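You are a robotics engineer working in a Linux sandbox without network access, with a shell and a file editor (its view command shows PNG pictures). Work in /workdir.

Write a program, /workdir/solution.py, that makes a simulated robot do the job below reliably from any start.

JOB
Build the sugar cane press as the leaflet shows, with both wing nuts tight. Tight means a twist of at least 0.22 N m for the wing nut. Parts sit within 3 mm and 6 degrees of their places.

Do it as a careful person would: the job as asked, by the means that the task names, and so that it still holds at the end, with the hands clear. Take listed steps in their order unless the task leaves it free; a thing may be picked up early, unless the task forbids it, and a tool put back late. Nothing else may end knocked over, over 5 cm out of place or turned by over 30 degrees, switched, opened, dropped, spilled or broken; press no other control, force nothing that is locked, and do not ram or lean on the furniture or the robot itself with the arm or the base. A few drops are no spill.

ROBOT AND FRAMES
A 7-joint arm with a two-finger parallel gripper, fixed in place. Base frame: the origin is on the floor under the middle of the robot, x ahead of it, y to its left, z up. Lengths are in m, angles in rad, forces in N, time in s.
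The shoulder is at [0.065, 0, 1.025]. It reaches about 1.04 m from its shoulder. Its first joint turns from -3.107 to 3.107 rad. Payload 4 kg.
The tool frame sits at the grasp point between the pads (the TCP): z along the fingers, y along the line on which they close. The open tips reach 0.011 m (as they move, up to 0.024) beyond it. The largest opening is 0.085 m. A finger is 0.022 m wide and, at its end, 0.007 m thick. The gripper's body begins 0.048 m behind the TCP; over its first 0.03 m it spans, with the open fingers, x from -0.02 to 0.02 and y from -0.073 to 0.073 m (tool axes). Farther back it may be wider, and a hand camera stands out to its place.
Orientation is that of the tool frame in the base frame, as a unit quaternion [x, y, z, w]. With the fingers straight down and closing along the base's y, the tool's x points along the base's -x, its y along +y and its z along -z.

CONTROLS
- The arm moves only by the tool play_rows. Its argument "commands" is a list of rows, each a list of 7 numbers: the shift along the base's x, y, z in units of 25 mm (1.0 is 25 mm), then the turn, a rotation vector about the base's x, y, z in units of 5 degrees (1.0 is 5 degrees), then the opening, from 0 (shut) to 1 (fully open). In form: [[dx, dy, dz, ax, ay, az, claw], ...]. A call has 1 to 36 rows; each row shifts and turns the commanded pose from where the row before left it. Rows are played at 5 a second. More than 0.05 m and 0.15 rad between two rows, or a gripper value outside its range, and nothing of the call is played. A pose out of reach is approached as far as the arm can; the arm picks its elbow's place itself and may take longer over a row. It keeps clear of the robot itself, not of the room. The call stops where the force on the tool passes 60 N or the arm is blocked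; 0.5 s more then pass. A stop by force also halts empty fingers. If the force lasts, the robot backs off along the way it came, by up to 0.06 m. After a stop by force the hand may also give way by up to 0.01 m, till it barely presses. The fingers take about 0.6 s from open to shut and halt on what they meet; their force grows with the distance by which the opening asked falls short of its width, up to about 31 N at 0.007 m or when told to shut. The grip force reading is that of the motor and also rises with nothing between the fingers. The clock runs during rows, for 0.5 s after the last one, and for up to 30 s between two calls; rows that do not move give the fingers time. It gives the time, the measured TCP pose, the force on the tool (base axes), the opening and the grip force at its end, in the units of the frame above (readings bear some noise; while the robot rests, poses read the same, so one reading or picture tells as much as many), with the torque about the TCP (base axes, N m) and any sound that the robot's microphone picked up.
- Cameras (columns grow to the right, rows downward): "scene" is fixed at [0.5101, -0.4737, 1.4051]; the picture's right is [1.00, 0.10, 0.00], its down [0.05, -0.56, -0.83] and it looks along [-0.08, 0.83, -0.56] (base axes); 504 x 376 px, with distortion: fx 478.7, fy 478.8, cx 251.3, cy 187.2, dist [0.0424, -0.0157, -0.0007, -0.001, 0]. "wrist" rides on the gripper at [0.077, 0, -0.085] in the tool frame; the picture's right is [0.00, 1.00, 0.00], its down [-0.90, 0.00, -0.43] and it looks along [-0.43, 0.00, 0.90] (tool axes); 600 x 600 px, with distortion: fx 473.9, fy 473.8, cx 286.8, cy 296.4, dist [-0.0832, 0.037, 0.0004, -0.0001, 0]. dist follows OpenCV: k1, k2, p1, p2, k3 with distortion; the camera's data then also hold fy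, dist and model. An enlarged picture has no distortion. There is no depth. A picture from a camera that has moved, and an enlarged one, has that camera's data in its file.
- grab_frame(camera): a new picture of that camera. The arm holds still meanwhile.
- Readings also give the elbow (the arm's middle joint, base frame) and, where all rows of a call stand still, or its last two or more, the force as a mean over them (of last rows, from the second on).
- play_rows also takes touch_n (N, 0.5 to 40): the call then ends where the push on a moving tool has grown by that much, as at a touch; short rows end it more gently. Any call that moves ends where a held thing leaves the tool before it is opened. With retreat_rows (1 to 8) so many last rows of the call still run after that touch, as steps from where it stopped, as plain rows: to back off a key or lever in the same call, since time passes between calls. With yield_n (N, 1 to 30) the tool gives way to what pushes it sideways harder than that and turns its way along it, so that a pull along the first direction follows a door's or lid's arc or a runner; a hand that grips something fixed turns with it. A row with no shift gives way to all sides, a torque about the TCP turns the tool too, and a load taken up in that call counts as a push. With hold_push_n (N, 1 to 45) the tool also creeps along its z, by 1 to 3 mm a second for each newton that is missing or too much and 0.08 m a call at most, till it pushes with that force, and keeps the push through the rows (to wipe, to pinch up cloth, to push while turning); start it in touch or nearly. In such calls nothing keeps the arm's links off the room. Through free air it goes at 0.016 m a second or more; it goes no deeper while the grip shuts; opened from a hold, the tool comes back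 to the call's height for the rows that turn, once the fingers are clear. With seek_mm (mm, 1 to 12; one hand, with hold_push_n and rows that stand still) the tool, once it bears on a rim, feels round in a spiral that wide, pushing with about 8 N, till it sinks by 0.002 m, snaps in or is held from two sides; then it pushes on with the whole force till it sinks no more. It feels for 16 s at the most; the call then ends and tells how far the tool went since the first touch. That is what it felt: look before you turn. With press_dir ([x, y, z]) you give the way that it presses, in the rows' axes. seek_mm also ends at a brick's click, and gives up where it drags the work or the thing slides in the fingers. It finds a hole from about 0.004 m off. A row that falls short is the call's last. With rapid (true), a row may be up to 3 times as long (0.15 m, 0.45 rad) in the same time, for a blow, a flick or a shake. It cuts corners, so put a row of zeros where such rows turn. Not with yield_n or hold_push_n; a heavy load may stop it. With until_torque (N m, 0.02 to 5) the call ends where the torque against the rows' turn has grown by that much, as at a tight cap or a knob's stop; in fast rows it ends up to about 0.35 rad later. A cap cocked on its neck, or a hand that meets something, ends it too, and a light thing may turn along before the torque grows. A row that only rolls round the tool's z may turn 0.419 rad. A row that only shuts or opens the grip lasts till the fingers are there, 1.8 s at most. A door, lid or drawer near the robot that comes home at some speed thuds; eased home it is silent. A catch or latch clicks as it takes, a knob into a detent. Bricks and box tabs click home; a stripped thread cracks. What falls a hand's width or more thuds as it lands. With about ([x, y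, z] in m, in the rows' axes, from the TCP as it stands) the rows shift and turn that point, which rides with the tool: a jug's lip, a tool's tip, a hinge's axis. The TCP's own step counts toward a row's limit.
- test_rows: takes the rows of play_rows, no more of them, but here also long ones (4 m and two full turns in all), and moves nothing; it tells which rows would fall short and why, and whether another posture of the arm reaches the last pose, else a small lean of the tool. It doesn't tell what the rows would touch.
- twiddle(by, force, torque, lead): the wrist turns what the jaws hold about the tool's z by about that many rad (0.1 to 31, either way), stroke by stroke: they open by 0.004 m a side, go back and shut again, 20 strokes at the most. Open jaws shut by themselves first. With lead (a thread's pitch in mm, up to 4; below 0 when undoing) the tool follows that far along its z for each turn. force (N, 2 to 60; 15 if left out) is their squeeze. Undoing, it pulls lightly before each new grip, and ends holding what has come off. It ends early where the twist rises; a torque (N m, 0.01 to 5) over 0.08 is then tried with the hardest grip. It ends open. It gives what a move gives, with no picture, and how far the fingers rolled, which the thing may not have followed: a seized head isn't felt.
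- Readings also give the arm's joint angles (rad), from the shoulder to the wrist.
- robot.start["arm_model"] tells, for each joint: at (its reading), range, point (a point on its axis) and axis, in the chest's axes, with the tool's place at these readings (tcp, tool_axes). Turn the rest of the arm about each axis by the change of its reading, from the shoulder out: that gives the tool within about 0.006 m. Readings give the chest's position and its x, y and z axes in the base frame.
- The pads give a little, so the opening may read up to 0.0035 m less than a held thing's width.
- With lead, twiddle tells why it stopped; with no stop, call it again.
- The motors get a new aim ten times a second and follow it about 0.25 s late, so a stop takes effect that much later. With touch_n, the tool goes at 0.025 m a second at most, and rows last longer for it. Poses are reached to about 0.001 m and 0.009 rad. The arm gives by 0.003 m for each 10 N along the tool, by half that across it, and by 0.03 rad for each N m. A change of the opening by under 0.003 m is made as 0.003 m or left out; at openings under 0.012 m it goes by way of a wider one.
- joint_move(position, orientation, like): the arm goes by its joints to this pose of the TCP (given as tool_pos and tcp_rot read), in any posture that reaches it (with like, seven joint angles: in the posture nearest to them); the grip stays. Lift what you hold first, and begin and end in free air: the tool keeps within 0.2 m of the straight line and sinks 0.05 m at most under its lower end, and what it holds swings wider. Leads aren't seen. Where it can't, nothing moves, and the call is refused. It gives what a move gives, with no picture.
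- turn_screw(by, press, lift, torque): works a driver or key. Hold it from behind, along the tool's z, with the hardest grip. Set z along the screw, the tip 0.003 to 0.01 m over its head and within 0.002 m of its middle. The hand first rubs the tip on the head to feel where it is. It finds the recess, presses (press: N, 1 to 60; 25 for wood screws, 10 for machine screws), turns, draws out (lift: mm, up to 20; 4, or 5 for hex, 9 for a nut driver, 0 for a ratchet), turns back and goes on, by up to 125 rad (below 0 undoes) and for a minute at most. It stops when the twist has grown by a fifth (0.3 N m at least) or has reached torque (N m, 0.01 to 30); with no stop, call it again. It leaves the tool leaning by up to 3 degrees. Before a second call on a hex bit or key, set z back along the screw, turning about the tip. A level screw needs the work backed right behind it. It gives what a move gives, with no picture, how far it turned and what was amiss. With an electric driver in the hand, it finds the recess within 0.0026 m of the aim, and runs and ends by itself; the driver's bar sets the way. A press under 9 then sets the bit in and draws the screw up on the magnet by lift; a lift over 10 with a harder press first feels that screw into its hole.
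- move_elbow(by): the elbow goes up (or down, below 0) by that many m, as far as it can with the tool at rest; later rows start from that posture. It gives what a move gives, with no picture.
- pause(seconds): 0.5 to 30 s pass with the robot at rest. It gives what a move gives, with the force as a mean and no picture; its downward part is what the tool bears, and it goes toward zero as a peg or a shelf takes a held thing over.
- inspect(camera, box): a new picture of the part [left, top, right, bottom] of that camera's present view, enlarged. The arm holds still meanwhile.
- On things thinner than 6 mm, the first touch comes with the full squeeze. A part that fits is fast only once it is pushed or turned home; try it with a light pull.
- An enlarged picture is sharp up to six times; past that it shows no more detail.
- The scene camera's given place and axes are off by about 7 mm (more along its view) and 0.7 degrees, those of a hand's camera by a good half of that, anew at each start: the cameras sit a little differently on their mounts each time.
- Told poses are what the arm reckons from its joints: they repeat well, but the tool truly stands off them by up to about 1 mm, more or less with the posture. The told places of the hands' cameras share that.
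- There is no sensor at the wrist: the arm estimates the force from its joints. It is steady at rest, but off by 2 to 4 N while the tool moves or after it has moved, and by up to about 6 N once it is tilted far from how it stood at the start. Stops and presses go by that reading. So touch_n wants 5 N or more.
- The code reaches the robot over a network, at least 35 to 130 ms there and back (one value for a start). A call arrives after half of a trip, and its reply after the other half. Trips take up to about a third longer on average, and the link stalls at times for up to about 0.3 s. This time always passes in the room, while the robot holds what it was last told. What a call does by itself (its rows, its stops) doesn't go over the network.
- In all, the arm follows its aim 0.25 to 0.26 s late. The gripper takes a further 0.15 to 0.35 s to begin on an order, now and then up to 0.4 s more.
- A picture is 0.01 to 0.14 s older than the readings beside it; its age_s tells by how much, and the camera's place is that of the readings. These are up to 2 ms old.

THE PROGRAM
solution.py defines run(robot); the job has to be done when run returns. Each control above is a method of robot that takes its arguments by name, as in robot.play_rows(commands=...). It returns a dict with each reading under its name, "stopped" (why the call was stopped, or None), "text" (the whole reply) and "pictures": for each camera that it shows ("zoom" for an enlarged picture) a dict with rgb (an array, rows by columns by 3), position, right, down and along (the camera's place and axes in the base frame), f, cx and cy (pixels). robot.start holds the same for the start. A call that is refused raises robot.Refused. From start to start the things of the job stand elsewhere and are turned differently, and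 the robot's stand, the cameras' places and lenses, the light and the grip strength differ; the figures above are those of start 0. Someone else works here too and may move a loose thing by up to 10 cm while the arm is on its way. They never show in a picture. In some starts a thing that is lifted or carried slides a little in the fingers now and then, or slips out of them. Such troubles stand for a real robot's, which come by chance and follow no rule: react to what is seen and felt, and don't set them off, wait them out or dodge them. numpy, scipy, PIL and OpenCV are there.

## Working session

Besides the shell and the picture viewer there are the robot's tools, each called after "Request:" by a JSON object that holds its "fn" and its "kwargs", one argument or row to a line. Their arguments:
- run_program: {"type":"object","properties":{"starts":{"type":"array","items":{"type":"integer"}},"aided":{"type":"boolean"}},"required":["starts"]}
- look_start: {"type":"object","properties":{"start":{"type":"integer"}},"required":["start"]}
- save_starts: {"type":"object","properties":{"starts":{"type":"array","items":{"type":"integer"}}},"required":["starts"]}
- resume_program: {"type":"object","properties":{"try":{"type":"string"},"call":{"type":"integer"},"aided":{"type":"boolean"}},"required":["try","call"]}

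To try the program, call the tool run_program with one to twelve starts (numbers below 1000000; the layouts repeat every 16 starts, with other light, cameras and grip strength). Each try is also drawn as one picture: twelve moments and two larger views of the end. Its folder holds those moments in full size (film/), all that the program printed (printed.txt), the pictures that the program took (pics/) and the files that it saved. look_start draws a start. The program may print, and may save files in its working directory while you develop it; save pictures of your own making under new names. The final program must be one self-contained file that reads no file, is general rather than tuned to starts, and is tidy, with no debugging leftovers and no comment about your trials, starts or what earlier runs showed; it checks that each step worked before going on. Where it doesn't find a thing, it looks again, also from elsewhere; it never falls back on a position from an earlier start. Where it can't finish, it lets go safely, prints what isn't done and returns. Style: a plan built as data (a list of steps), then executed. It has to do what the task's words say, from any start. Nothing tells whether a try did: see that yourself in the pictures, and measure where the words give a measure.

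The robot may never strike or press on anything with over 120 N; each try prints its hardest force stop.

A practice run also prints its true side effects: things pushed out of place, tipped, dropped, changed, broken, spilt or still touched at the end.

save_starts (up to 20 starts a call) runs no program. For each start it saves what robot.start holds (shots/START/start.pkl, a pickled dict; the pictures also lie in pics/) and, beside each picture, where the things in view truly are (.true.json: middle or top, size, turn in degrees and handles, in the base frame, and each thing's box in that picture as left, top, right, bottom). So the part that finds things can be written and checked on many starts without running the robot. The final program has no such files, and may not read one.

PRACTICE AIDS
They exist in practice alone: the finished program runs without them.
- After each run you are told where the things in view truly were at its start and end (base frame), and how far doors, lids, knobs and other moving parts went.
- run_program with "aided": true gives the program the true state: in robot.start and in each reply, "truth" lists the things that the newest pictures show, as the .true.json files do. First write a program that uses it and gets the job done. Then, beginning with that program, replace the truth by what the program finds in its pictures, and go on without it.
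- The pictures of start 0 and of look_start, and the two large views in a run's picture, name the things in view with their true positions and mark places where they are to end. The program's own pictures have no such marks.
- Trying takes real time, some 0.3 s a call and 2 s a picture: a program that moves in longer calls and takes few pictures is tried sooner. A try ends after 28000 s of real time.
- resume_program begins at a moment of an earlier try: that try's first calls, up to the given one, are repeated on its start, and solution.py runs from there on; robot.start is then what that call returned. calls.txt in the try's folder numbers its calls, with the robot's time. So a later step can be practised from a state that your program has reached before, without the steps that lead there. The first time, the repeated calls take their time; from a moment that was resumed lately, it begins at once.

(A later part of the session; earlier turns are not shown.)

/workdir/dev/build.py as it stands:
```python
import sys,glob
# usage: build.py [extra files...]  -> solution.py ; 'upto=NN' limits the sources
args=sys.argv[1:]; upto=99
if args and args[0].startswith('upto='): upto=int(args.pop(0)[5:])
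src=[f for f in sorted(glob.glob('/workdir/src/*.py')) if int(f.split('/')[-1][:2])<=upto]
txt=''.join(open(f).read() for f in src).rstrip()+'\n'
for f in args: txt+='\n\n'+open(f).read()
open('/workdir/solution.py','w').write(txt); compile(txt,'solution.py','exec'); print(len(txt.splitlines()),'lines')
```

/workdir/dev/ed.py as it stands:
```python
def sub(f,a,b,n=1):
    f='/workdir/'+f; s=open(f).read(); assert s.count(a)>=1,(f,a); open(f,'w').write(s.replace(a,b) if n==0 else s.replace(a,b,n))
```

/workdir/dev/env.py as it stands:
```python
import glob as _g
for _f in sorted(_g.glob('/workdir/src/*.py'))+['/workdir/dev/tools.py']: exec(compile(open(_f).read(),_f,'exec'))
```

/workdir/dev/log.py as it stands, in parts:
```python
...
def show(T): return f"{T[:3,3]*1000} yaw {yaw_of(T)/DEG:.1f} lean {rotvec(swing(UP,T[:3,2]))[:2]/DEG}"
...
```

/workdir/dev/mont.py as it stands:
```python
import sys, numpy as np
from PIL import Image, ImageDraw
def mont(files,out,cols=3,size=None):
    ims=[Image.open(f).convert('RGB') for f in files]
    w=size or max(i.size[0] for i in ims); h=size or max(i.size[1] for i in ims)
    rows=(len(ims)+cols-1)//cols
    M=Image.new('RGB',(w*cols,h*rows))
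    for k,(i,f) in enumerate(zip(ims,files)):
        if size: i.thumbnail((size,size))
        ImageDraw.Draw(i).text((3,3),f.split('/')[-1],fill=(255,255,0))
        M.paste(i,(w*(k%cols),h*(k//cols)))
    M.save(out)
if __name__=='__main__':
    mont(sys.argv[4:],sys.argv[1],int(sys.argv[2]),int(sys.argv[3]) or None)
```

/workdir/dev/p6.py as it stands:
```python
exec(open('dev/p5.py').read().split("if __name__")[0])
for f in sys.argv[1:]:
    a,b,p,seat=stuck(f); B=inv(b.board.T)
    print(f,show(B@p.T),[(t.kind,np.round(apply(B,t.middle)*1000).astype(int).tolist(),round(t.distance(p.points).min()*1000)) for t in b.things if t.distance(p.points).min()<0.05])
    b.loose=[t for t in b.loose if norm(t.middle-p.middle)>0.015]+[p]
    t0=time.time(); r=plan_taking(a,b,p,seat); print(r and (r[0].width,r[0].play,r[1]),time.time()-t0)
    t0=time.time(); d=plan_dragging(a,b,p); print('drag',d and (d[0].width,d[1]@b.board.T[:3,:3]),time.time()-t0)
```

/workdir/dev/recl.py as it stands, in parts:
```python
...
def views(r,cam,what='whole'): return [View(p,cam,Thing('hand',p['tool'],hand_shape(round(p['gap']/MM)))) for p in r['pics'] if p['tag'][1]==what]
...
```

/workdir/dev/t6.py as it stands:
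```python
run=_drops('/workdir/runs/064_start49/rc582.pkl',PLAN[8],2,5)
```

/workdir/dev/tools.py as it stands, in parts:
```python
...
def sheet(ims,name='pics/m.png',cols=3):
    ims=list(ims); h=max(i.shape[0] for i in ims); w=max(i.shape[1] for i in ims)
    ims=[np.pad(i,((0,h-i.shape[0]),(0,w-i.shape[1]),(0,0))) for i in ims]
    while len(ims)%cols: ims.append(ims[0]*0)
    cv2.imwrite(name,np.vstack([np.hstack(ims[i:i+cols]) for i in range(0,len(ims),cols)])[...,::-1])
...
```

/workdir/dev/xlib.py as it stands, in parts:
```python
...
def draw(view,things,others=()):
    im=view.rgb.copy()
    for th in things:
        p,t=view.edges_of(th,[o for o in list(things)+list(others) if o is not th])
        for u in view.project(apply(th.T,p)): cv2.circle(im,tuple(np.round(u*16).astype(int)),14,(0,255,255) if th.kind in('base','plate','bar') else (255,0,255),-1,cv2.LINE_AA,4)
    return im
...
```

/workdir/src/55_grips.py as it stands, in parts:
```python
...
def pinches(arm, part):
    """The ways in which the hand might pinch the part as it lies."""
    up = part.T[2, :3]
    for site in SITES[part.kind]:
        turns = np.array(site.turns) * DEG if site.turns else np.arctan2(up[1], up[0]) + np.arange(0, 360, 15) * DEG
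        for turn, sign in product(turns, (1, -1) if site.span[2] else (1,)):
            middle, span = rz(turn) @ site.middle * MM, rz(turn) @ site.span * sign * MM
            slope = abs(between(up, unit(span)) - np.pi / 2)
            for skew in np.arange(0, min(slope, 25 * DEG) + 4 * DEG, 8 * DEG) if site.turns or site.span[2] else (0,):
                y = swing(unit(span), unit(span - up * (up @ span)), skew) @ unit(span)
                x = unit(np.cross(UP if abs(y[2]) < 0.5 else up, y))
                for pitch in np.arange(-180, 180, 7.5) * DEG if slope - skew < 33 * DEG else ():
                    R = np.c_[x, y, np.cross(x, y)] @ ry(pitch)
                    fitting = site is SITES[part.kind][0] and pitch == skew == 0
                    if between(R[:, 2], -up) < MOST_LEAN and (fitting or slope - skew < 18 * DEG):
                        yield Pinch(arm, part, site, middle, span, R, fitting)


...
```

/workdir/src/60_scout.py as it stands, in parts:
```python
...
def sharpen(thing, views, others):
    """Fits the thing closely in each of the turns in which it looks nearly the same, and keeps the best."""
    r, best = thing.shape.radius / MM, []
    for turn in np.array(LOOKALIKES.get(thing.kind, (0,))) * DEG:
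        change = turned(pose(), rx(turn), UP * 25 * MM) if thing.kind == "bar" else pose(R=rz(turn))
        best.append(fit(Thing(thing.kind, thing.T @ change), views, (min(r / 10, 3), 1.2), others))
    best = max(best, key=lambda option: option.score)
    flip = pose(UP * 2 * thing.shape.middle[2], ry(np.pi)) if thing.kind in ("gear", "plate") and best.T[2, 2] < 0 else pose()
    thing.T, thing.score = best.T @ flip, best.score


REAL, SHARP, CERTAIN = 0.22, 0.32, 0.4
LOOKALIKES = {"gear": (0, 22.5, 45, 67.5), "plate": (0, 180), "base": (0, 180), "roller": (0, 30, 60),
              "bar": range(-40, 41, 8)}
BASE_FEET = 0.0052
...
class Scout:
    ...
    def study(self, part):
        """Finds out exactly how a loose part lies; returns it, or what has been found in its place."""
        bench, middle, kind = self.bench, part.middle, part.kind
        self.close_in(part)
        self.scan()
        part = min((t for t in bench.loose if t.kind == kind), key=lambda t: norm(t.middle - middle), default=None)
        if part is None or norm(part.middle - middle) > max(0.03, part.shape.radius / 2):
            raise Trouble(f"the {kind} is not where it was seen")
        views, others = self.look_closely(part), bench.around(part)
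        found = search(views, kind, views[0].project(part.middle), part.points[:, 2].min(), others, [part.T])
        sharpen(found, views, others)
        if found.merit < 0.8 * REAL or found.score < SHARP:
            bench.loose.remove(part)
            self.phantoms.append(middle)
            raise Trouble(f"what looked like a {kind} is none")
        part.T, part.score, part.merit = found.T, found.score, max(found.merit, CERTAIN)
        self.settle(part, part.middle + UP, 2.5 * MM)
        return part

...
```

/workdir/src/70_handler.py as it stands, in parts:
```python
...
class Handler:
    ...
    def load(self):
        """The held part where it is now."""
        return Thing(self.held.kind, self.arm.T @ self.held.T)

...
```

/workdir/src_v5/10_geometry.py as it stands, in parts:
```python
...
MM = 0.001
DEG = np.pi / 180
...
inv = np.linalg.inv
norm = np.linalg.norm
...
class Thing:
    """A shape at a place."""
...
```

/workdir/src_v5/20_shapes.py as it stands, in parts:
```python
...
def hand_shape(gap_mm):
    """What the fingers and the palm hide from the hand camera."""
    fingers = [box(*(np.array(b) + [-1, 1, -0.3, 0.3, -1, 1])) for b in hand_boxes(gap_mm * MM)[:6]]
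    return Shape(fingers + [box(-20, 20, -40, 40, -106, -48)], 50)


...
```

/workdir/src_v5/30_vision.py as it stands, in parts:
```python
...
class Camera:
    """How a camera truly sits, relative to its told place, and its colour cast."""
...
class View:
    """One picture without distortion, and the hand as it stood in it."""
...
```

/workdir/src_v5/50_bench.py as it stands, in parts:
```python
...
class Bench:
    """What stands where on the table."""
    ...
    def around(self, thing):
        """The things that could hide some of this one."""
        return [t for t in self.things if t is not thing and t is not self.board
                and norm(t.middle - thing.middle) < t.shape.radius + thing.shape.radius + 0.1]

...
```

View /tmp/m.png

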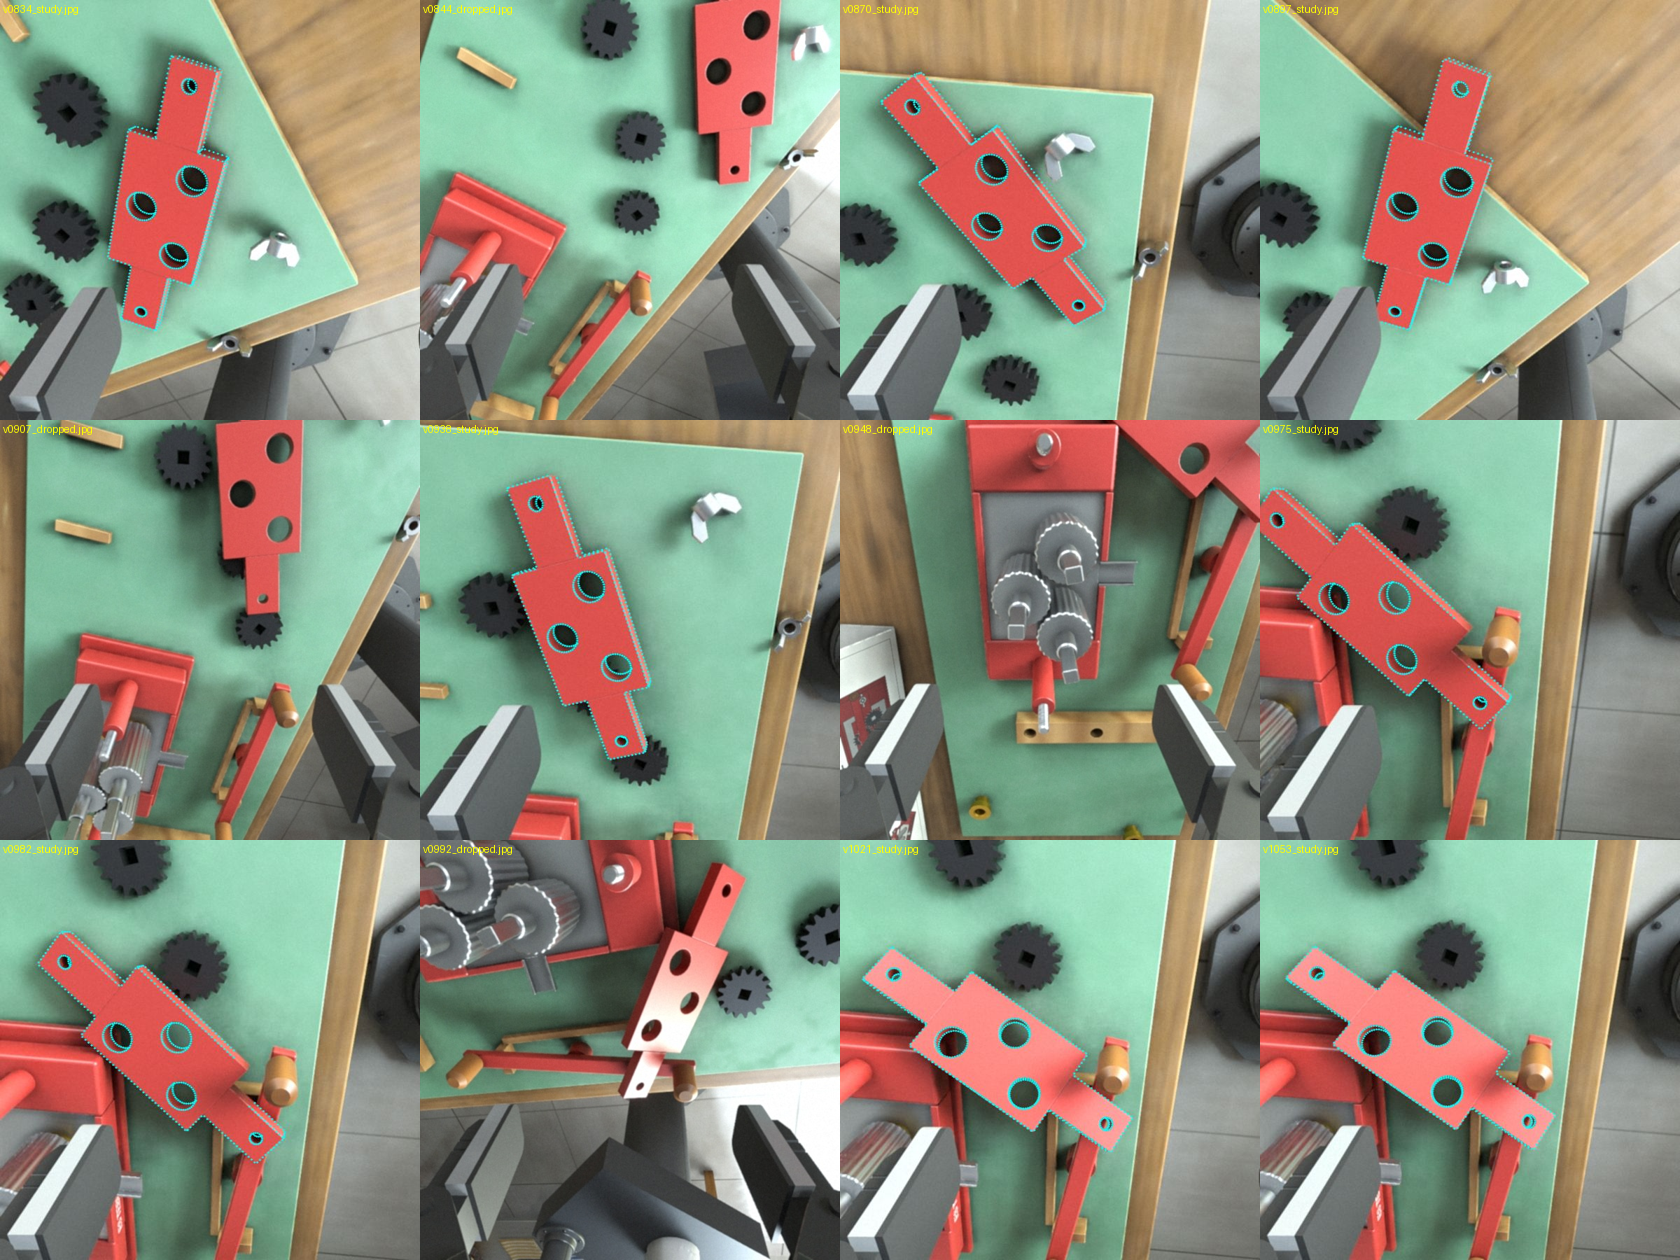

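```bash
cd /workdir && export OMP_NUM_THREADS=1 OPENBLAS_NUM_THREADS=1 && python3 - <<'EOF'
exec(open('/workdir/dev/ed.py').read())
sub('src/55_grips.py','''if slope - skew < 33 * DEG else ():''','''if slope - skew < 50 * DEG else ():''')
sub('src/60_scout.py','''        if found.merit < 0.8 * REAL or found.score < SHARP:''','''        if found.score < SHARP * (2 if found.merit < 0.8 * REAL else 1):''')
EOF
python3 dev/p6.py runs/065_start49/stuck1021.pkl runs/065_start49/stuck1217.pkl runs/065_start49/stuck713.pkl | cut -c1-250;  echo "run=_drops('/workdir/runs/047_start49/ck548.pkl',PLAN[-1]._replace(guide=''),3,7)" > dev/t6.py; python3 dev/build.py dev/log.py dev/drop.py dev/t6.py
```

```text
runs/065_start49/stuck1021.pkl [111.17 -59.23  28.2 ] yaw -122.7 lean [10.86 34.53] [('board', [0, 0, -6], 1), ('holders', [67, -1, 10], 10), ('base', [1, 36, 68], 2), ('gear', [179, -73, 6], 7), ('bar', [4, -123, 35], 1)]
(np.float64(0.068), 0.006, array([0., 0., 1.])) 1.9505958557128906
drag (np.float64(0.06254007175612564), array([ 0.025 ,  0.0433, -0.    ])) 0.7986011505126953
runs/065_start49/stuck1217.pkl [ 97.19 -44.9   19.71] yaw -137.2 lean [28.42 25.87] [('board', [0, 0, -6], -2), ('holders', [67, -1, 10], -3), ('base', [1, 36, 68], -2), ('gear', [179, -73, 6], 18), ('nut', [34, -118, 17], -1)]
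None 0.344653844833374
drag (np.float64(0.06232388771774028), array([-0.0001, -0.05  ,  0.    ])) 0.33226799964904785
runs/065_start49/stuck713.pkl [ 60.94 224.74 -11.23] yaw 161.1 lean [-0.46  0.06] [('board', [0, 0, -6], 6), ('leaflet', [-277, 310, 120], 26)]
None 0.10258698463439941
drag None 0.42843079566955566
2306 lines
```

Request:
{"fn": "resume_program", "kwargs": {
  "try": "047_start49",
  "call": 548
}}

```text
start 49: the program ran to its end; ended at 1433 s after 620 calls; force stops 0; side effects: tebu bar is still touched; tebu bar was dropped, not set down; picture: runs/066_start49/film.png
truly, at the start (base frame, m): red press base middle [0.435, 0.463, 0.817], turned -45.0 degrees; brass bush middle [0.38, 0.638, 0.762], turned 31.0 degrees; brass bush middle [0.025, 0.569, 0.753], turned 81.0 degrees; fluted roller middle [0.168, 0.486, 0.816], turned 37.0 degrees; iron gear middle [0.484, 0.261, 0.758], turned -67.0 degrees; brass bush middle [0.054, 0.666, 0.762], turned -4.0 degrees; brass bush middle [0.185, 0.665, 0.762], turned 50.0 degrees; fluted roller middle [0.301, 0.458, 0.773], turned -132.0 degrees; iron gear middle [0.559, 0.529, 0.758], turned -22.0 degrees; brass bush middle [0.26, 0.776, 0.762], turned -76.0 degrees; brass bush middle [0.262, 0.673, 0.762], turned 160.0 degrees; fluted roller middle [0.203, 0.732, 0.816], turned 173.0 degrees; iron gear middle [0.657, 0.244, 0.758], turned 56.0 degrees; red top plate middle [0.682, 0.329, 0.766], turned -45.0 degrees; turning bar middle [0.329, 0.357, 0.787], turned -45.0 degrees; wing nut middle [0.605, 0.081, 0.76], turned -92.0 degrees
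truly, at the end (base frame, m): red press base middle [0.435, 0.463, 0.817], turned -45.0 degrees; brass bush middle [0.454, 0.438, 0.866], turned -57.0 degrees; fluted roller middle [0.453, 0.482, 0.84], turned 44.0 degrees; iron gear middle [0.484, 0.261, 0.758], turned -67.0 degrees; brass bush middle [0.409, 0.481, 0.866], turned -47.0 degrees; fluted roller middle [0.453, 0.438, 0.84], turned -124.0 degrees; brass bush middle [0.453, 0.482, 0.866], turned -109.0 degrees; fluted roller middle [0.409, 0.481, 0.84], turned 148.0 degrees; iron gear middle [0.657, 0.244, 0.758], turned 56.0 degrees; red top plate middle [0.442, 0.471, 0.862], turned -45.0 degrees; turning bar middle [0.527, 0.3, 0.822], turned -30.0 degrees; wing nut middle [0.605, 0.082, 0.76], turned -92.0 degrees; wing nut middle [0.377, 0.535, 0.886], turned 136.0 degrees; green work board middle [0.41, 0.438, 0.756], turned -45.0 degrees; bar rest middle [0.332, 0.361, 0.762], turned -45.0 degrees
  1.4  0.6]
[1314s c1069]    load 0.16/0.16 gap 17.9 shift [0.  0.1 0.7] turn [-0.  -0.6  0.1]
[1318s c1071]    load 0.16/0.16 gap 17.9 shift [-0.1  0.1  0.1] turn [ 0.1 -0.  -0.1]
[1321s c1073]    guarded6 free left [0.3 0.7 4.8] F [-1.   1.  -1.3]
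[1324s c1076]   put [290. -71.  -0.] yaw 24.9 lean [-0.  0.]
[1332s c1085]   study bar score 0.63 moved 0.7 tilt 1 [289.8 -71.4  -0.6] yaw -155.3 lean [-0.6 -0. ]
[1332s c1085]   plan w18.0 play 6.0 lean 1 up None 0.1s
[1335s c1087]    reach_round bar 0.71 shift [-0.1  0.8  0. ] turn [ 0.6 -0.1  0.1]
[1338s c1089]    guarded8 free left [-0.  -0.1  0.3] F [-0.4  0.1 -0.4]
[1342s c1093]    load 0.28/0.30 gap 17.9 shift [-0.1  0.1  0.2] turn [0.1 0.7 0. ]
[1342s c1093] HELD UPRIGHT 5 attempt 0
[1345s c1094]    call play_rows stop:  F [-1.7  1.3  0.1] gap 27.5 q3 -0.12 ['heard: thud']
[1347s c1095]    call pause stop:  F [-1.9 -0.3  0.4] gap 27.5 q3 -0.13 
[1347s c1095] DROPPED at 8 [129.3   2.3 208.2] yaw -169.2 lean [ 0.  -0.2]
[1347s c1096] !! recover
[1353s c1102]    placed bar 0.13 fill 0.52 shown 1.00
[1353s c1102]    in place: None
[1356s c1104]   scan +bar[203, -28, 35]t0m0.69
[1369s c1114] survey {'gear': 3, 'nut': 1, 'bar': 1}
[1378s c1122]   study bar score 0.65 moved 0.7 tilt 1 [203.2 -28.6   0.6] yaw 17.9 lean [-0.8 -0.2]
[1378s c1122]   plan w18.0 play 6.0 lean 1 up None 0.1s
[1382s c1124]    reach_round bar 0.74 shift [0.3 0.7 0. ] turn [ 2.1 -0.2  0. ]
[1384s c1126]    guarded8 free left [-0.2 -0.1 -0.4] F [ 0.6 -0.3 -0.2]
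[1388s c1130]    load 0.30/0.30 gap 17.9 shift [0.  0.2 0.3] turn [ 0.3 -0.2  0. ]
[1388s c1130] HELD UPRIGHT 6 attempt 0
[1391s c1131]    call play_rows stop:  F [-0.6  0.3 -1.8] gap 27.5 q3 -0.12 ['heard: thud']
[1393s c1132]    call pause stop:  F [-0.4  0.2 -1. ] gap 27.5 q3 -0.13 
[1393s c1132] DROPPED at 7 [ 86.8  23.1 207.9] yaw 7.4 lean [-0.4  0. ]
[1393s c1133] !! recover
[1398s c1139]    placed bar 0.15 fill 0.53 shown 1.00
[1398s c1139]    in place: None
[1401s c1143]   scan +bar[181, -14, 22]t0m0.61
[1416s c1153] survey {'gear': 3, 'nut': 1, 'bar': 1}
[1423s c1160]   study bar score 0.63 moved 13.1 tilt 0 [180.8 -15.9  -0.1] yaw 14.9 lean [-0.4  0.1]
[1423s c1160]   plan w18.0 play 6.0 lean 0 up None 0.1s
[1426s c1162]    reach_round bar 0.73 shift [0.1 0.2 0. ] turn [ 1.9 -0.3 -0. ]
[1429s c1164]    guarded8 free left [0.1 0.4 0. ] F [0.1 0.2 1.2]
[1433s c1168]    load 0.33/0.30 gap 17.9 shift [0.1 0.3 0.1] turn [-0.   0.2 -0. ]
[1433s c1168] HELD UPRIGHT 7 attempt 0
```

```bash
cd /workdir/runs/066_start49 && grep -v "reach_round\|guarded\|call p\|in place\|survey\|recover\|placed" printed.txt | head -64 | cut -c1-150; python3 ../../dev/mont.py /tmp/m.png 5 340 $(ls v*.jpg | grep "dropped\|study" | head -20)
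```

```text
[679s c559]   study bar score 0.61 moved 1.3 tilt 1 [   0.3 -116.1    0.6] yaw 179.9 lean [-0.6  0.2]
[679s c559]   plan w18.0 play 6.0 lean 1 up None 0.1s
[694s c569]    load 0.28/0.27 gap 17.9 shift [-0.1 -0.2 -0.1] turn [-0.4  0.3  0. ]
[694s c569] HELD UPRIGHT 0 attempt 0
[698s c571] DROPPED at 3 [   0.1 -114.4  207.8] yaw 179.8 lean [-0.1  0.4]
[718s c585]   scan +bar[0, -114, 35]t0m0.62
[733s c595]   study bar score 0.61 moved 0.7 tilt 0 [   0.3 -113.9    1. ] yaw 179.7 lean [-0.3  0.3]
[733s c595]   plan w18.0 play 6.0 lean 0 up None 0.1s
[743s c603]    load 0.29/0.29 gap 17.9 shift [-0.  -0.2  0.2] turn [-0.4 -0.1 -0. ]
[743s c603] HELD UPRIGHT 1 attempt 0
[747s c605] DROPPED at 4 [  0.5 -78.6 207.7] yaw 179.8 lean [-0.1  0.2]
[756s c614]   scan +bar[-3, -112, 35]t0m0.64
[780s c629]   study bar score 0.61 moved 1.3 tilt 0 [  -2.7 -112.     1.7] yaw -4.7 lean [-0.1  0. ]
[780s c629]   plan w18.0 play 6.0 lean 0 up None 0.1s
[791s c637]    load 0.30/0.28 gap 17.9 shift [-0.   0.   0.2] turn [-0.1 -0.5 -0. ]
[791s c637] HELD UPRIGHT 2 attempt 0
[796s c639] DROPPED at 8 [  0.4  58.9 208. ] yaw -0.0 lean [-0.4 -0.2]
[807s c649]    watch_base base 0.23 shift [-0.3 -0.1 -0. ] turn [-0.   0.   0.3]
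[807s c649]    track_base base 0.22 shift [-0.8  0.4  0. ] turn [-0.   0.  -0.4]
[807s c649]    REFIND base [-0.  0.  0.] yaw 0.0 lean [0. 0.]
[818s c655]    watch_base base 0.41 shift [-0.2 -0.1  0. ] turn [-0.   0.   0.1]
[832s c664]    watch_base base 0.36 shift [-1.  -0.7  0. ] turn [-0.  -0.   1.3]
[948s c798]   scan +bar[-9, -17, 27]t164m0.46
[955s c804]   study bar score 0.43 moved 13.2 tilt 166 [ -0.6 -22.6  68.1] yaw -30.7 lean [-160.3   44.6]
[955s c804]    trouble: there is no way to take the bar
[993s c831]   study bar score 0.41 moved 11.4 tilt 166 [-0.1 -9.2 78.8] yaw 3.7 lean [165.6   3.1]
[993s c831]    trouble: there is no way to take the bar
[1025s c857]   study bar score 0.43 moved 9.4 tilt 167 [ 6.8 -7.3 85.5] yaw -4.4 lean [166.5  -9. ]
[1025s c857]   MAKE ROOM False
[1025s c857]   DRAG plan (26, array([ -0.1, -50. ,   0. ]))
[1029s c859]    trouble: the bar is not where it was seen
[1062s c885]   study bar score 0.43 moved 1.1 tilt 166 [ 7.8 -7.3 86.2] yaw -8.0 lean [165.8 -14.1]
[1062s c885]   MAKE ROOM False
[1062s c885]   DRAG plan (26, array([ -0.1, -50. ,   0. ]))
[1066s c887]    trouble: the bar is not where it was seen
[1101s c915]   study bar score 0.51 moved 22.3 tilt 0 [ -0.9 -12.5  37.7] yaw -1.8 lean [ 0.3 -0. ]
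[1101s c915]   plan w21.8 play 6.0 lean 0 up 0 2.1s
[1121s c925]    load 0.20/0.23 gap 22.1 shift [ 0.2 -0.   0.3] turn [-0.1 -0.7  0.2]
[1127s c928]    load 0.24/0.27 gap 22.1 shift [0.1 0.  0.2] turn [-0.1 -0.2  0.1]
[1136s c934]   put [250. -17.  -0.] yaw -35.1 lean [-0.  0.]
[1145s c945]   study bar score 0.58 moved 1.1 tilt 1 [249.7 -16.   -0. ] yaw -34.8 lean [-0.1  0.6]
[1145s c945]   plan w18.0 play 6.0 lean 1 up None 0.1s
[1158s c954]    load 0.31/0.33 gap 17.9 shift [-0.  -0.   0.3] turn [-0.4 -0.6 -0.1]
[1158s c954] HELD UPRIGHT 3 attempt 4
[1163s c956] DROPPED at 8 [ 94.6  31.4 207.4] yaw -13.0 lean [-0.2 -0. ]
[1174s c966]   scan +bar[207, 77, 12]t95m0.63
[1197s c987]   study bar score 0.64 moved 0.8 tilt 95 [176.   62.8  14.4] yaw 112.6 lean [-39.1  87. ]
[1197s c987]   plan w21.8 play 6.0 lean 34 up 3 0.7s
[1219s c998]    SHORT [ 10.3   3.4 -38.6] [ 0.2  1.1 -0.5  0.4  0.   2.1 -0.8]
[1219s c999]    load 0.09/0.29 gap 21.6 shift [13.2  3.7 23. ] turn [-11.6   2.6   5.1]
[1226s c1002]    load 0.26/0.38 gap 22.1 shift [-0.4  0.7  3.6] turn [-1.1  0.9 -0.2]
[1234s c1008]   put [191.3  17.7  -0. ] yaw -135.1 lean [-0.  0.]
[1248s c1022]   study bar score 0.58 moved 2.4 tilt 0 [190.3  15.4   0.6] yaw -134.5 lean [-0.4 -0.2]
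[1248s c1022]   plan w18.0 play 6.0 lean 0 up None 0.1s
[1262s c1031]    load 0.33/0.33 gap 17.9 shift [-0.   0.1  0.4] turn [ 0.1 -0.1 -0. ]
[1262s c1031] HELD UPRIGHT 4 attempt 0
[1266s c1033] DROPPED at 7 [150.3  25.1 208.5] yaw -106.3 lean [-0.4 -0.2]
[1280s c1044]   scan +bar[171, 24, 47]t0m0.59
[1302s c1061]   study bar score 0.59 moved 11.4 tilt 0 [170.2  22.7   0.5] yaw 59.8 lean [-0.2  0.1]
[1302s c1061]   plan w18.0 play 6.0 lean 15 up 0 2.0s
[1314s c1069]    load 0.16/0.16 gap 17.9 shift [0.  0.1 0.7] turn [-0.  -0.6  0.1]
[1318s c1071]    load 0.16/0.16 gap 17.9 shift [-0.1  0.1  0.1] turn [ 0.1 -0.  -0.1]
[1324s c1076]   put [290. -71.  -0.] yaw 24.9 lean [-0.  0.]
[1332s c1085]   study bar score 0.63 moved 0.7 tilt 1 [289.8 -71.4  -0.6] yaw -155.3 lean [-0.6 -0. ]
```

View /tmp/m.png

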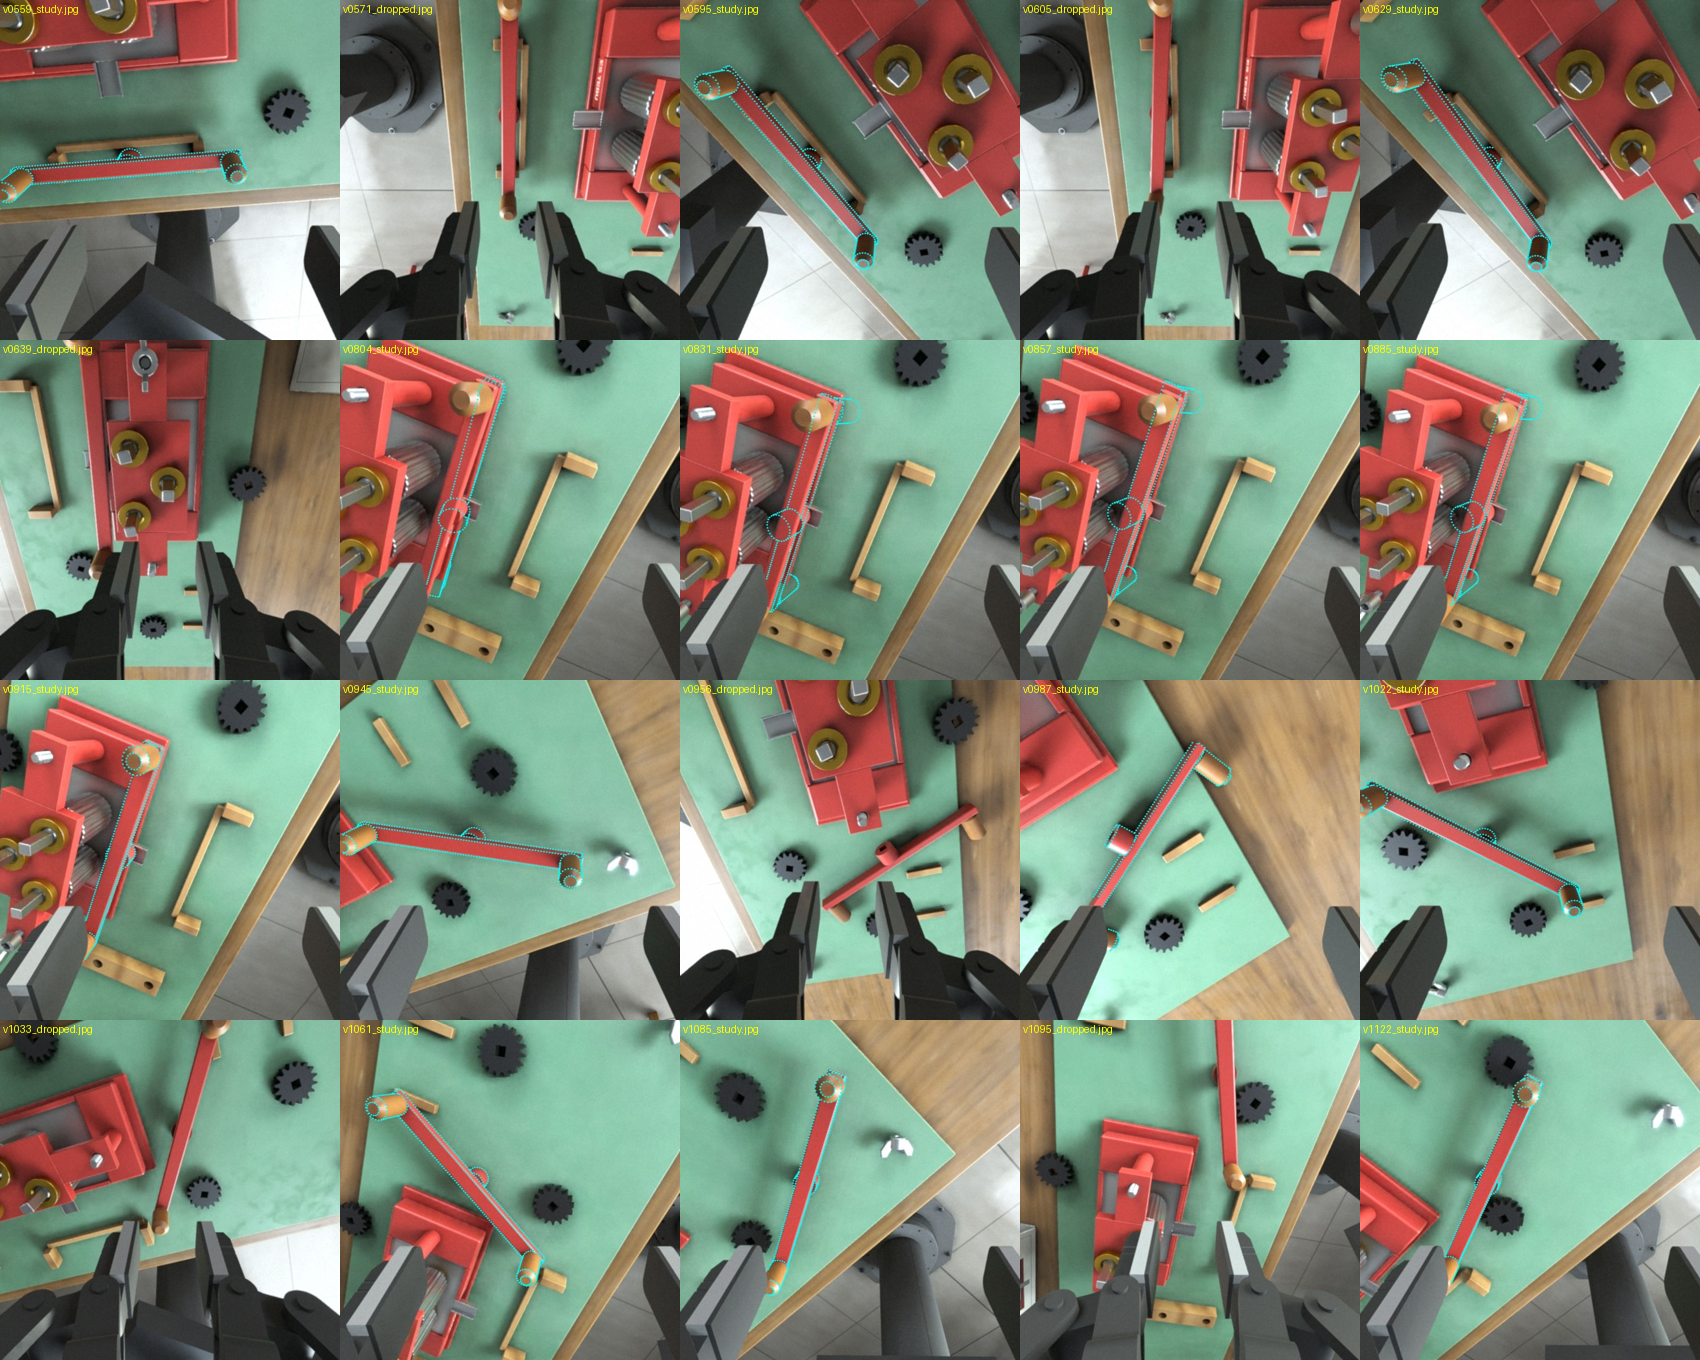

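```bash
cd /workdir && export OMP_NUM_THREADS=1 OPENBLAS_NUM_THREADS=1 && python3 - <<'EOF'
exec(open('/workdir/dev/ed.py').read())
sub('src/60_scout.py','''    r, best = thing.shape.radius / MM, []
''','''    r, best = thing.shape.radius / MM, []
    reaches = (10, 5, 2.5, 1.2) if r > 80 else (min(r / 10, 3), 1.2)
''')
sub('src/60_scout.py','''views, (min(r / 10, 3), 1.2), others))''','''views, reaches, others))''')
sub('src/60_scout.py','''LOOKALIKES = {"gear": (0, 22.5, 45, 67.5), "plate": (0, 180), "base": (0, 180), "roller": (0, 30, 60),
              "bar": range(-40, 41, 8)}''','''LOOKALIKES = {"gear": (0, 22.5, 45, 67.5), "plate": (0, 180), "roller": (0, 30, 60), "bar": range(0, 360, 15)}''')
EOF
cat dev/tools.py | sed -n 1,22p; ls runs/066_start49/pics | head -5;  ls runs/066_start49/pics | wc -l; grep -n "inspect" runs/066_start49/calls.txt | sed -n '1,2p;$p' | cut -c1-200; sed -n 1,30p dev/q2.py
```

```text
import pickle, json, sys, time, glob
def draw(view,things,scale=1,others=()):
    im=cv2.resize(view.rgb,None,fx=scale,fy=scale,interpolation=cv2.INTER_CUBIC).copy()
    for th in things:
        p,t=view.edges_of(th,[o for o in list(things)+list(others) if o is not th])
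        for u in view.project(apply(th.T,p)): cv2.circle(im,tuple(np.round(((u+0.5)*scale-0.5)*16).astype(int)),14,(0,255,255) if th.kind in('base','plate','bar') else (255,0,255),-1,cv2.LINE_AA,4)
    return im
def sheet(ims,name='pics/m.png',cols=3):
    ims=list(ims); h=max(i.shape[0] for i in ims); w=max(i.shape[1] for i in ims)
    ims=[np.pad(i,((0,h-i.shape[0]),(0,w-i.shape[1]),(0,0))) for i in ims]
    while len(ims)%cols: ims.append(ims[0]*0)
    cv2.imwrite(name,np.vstack([np.hstack(ims[i:i+cols]) for i in range(0,len(ims),cols)])[...,::-1])
np.set_printoptions(precision=4,suppress=True,linewidth=160)
def load_views(f):
    out=[]
    for tag,kind,T,rgb,fl,c,told,tool,gap,err in pickle.load(open(f,'rb')):
        cam=Camera(); cam.error=err
        v=View(dict(rgb=rgb,f=fl,cx=c[0],cy=c[1],position=told[:3,3],right=told[:3,0],down=told[:3,1],along=told[:3,2]),cam,Thing('hand',tool,hand_shape(round(gap/MM))))
        v.tag,v.kind,v.guess,v.tool=tag,kind,T,tool; out.append(v)
    return out
def show(T): return f"{np.round(T[:3,3]*1000,2)} yaw {yaw_of(T)/DEG:.1f} lean {np.round(rotvec(swing(UP,T[:3,2]))[:2]/DEG,2)}"
def edge_report(thing,views,reach=0.8):
1000_zoom.json
1000_zoom.png
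1001_zoom.json
1001_zoom.png
1002_zoom.json
630
4:4 6.7 s inspect
6:6 8.2 s inspect
1168:1168 1432.7 s inspect
exec(open('dev/env.py').read())
class R: pass
ims=[]
for n in sys.argv[1:]:
    s=pickle.load(open(f'shots/{n}/start.pkl','rb'))
    v=straightened(s['pictures']['scene']); b=find_board([v])
    t=json.load(open(glob.glob(f'shots/{n}/pics/*scene*.true.json')[0]))
    t=t if isinstance(t,list) else t['things']
    base=[x for x in t if 'base' in json.dumps(x)][:1]
    print(n, b and show(b.T), b and round(b.score,2), base and (base[0].get('middle') or base[0].get('top')))
    im=draw(v,[b] if b else []); g=np.isin(v.colours,(GREEN,GREENISH)); m=np.zeros_like(im); m[v.colours==GREEN]=(0,255,0); m[v.colours==GREENISH]=(0,120,0); m[v.colours==RED]=(255,0,0); m[v.colours==WOOD]=(120,80,0); m[v.colours==BRASS]=(255,255,0)
    ims+=[im,m]
sheet(ims[:8],cols=2)
```

```bash
cd /workdir && export OMP_NUM_THREADS=1 OPENBLAS_NUM_THREADS=1 && cat > dev/rv.py <<'EOF'
exec(open('dev/env.py').read())
def run_state(run,ck):
    st=pickle.load(open(f'runs/{run}/{ck}.pkl','rb')); cam=Camera(); cam.error,cam.cast=st['err'],st['cast']
    un=lambda ps:[Thing(k,T) for k,T,m,s in ps]
    fx=un(st['fixed']); b=Bench(fx[0]); b.fixed,b.built,b.loose,b.front=fx,un(st['built']),un(st['loose']),st['front']
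    return cam,b
def run_view(run,cam,call):
    vs=pickle.load(open(f'runs/{run}/views.pkl','rb')); c,f,centre,told,T,gap=max((v for v in vs if v[0]<=call),key=lambda v:v[0])
    for d in (0,-1,-2,-3,-4,-5):
        fn=glob.glob(f'runs/{run}/pics/{c+d:03d}_zoom.json')
        if fn and norm(np.array(json.load(open(fn[0]))['position'])-told[:3,3])<1e-3 and abs(json.load(open(fn[0]))['f']-f)<1: break
    rgb=cv2.imread(fn[0].replace('.json','.png'))[...,::-1].copy()
    return View(dict(rgb=rgb,f=f,cx=centre[0],cy=centre[1],position=told[:3,3],right=told[:3,0],down=told[:3,1],along=told[:3,2]),cam,Thing('hand',T,hand_shape(round(gap/MM))))
EOF
cat > /tmp/d2.py <<'EOF'
exec(open('dev/rv.py').read())
ims=[]
for run,ck,c,at,R in [('066_start49','rc804',804,[-0.6,-22.6,68.1],None),('066_start49','rc831',831,0,0),('066_start49','rc859',857,0,0),('062_start49','rc992',992,0,0),('062_start49','rc1023',1023,0,0)]:
    cam,b=run_state(run,ck); p=[t for t in b.loose if t.kind=='bar'][0]
    vs=[run_view(run,cam,c-2),run_view(run,cam,c)]
    t0=time.time(); print(show(inv(b.board.T)@p.T)); sharpen(p,vs,b.around(p)); print('  ->',show(inv(b.board.T)@p.T),round(p.score,2),round(time.time()-t0,1)); ims.append(cv2.resize(draw(vs[1],[p]),(400,400)))
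sheet(ims,'/tmp/m.png',5)
EOF
python3 /tmp/d2.py
```

```text
Traceback (most recent call last):
  File "/tmp/d2.py", line 5, in <module>
    vs=[run_view(run,cam,c-2),run_view(run,cam,c)]
        ~~~~~~~~^^^^^^^^^^^^^
  File "<string>", line 8, in run_view
FileNotFoundError: [Errno 2] No such file or directory: 'runs/066_start49/views.pkl'
```

View /tmp/m.png

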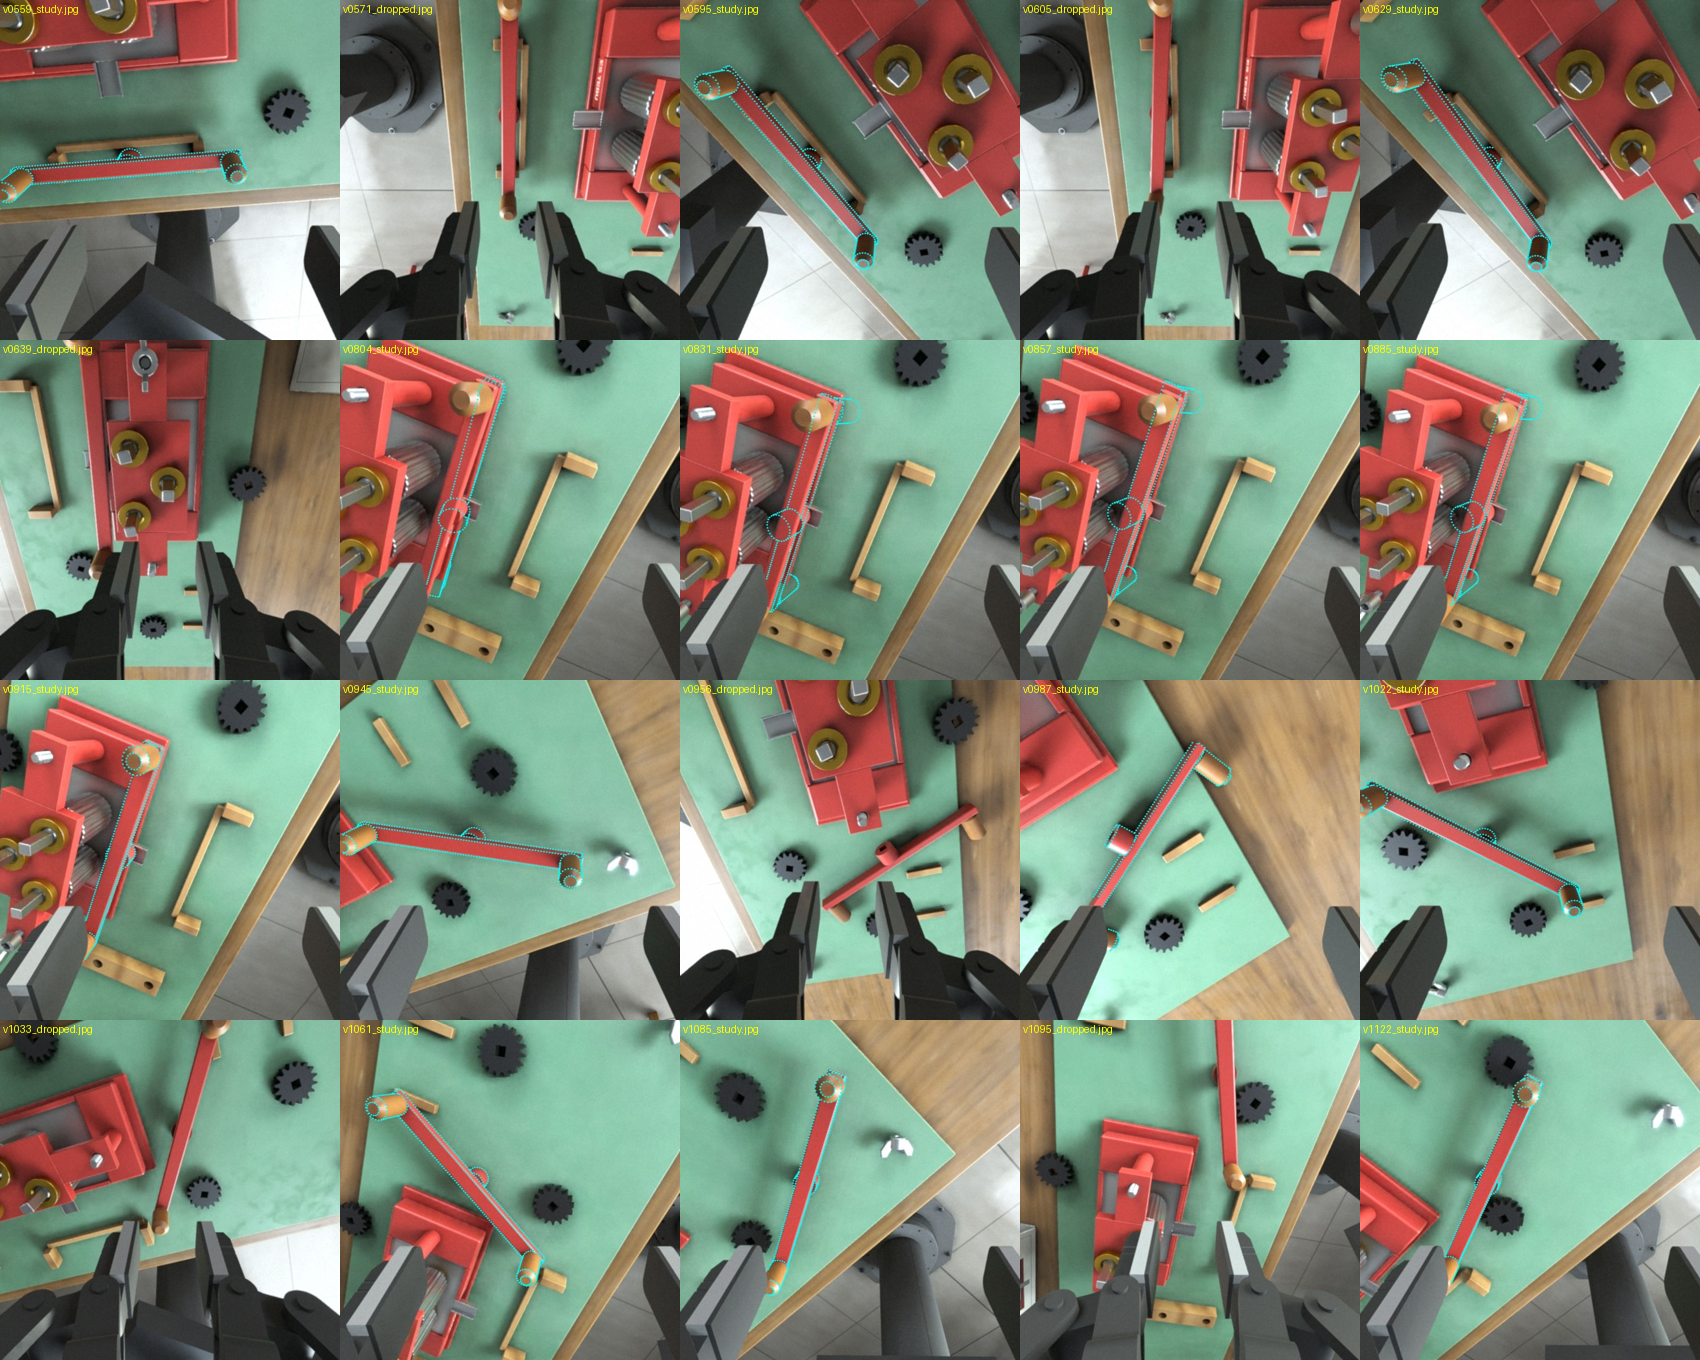

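```bash
cd /workdir && python3 dev/build.py dev/log.py && wc -l solution.py && ls runs | tail -5 && python3 -c "import ast;ast.parse(open('solution.py').read())"
```

```text
2279 lines
2279 solution.py
062_start49
063_start49
064_start49
065_start49
066_start49
```

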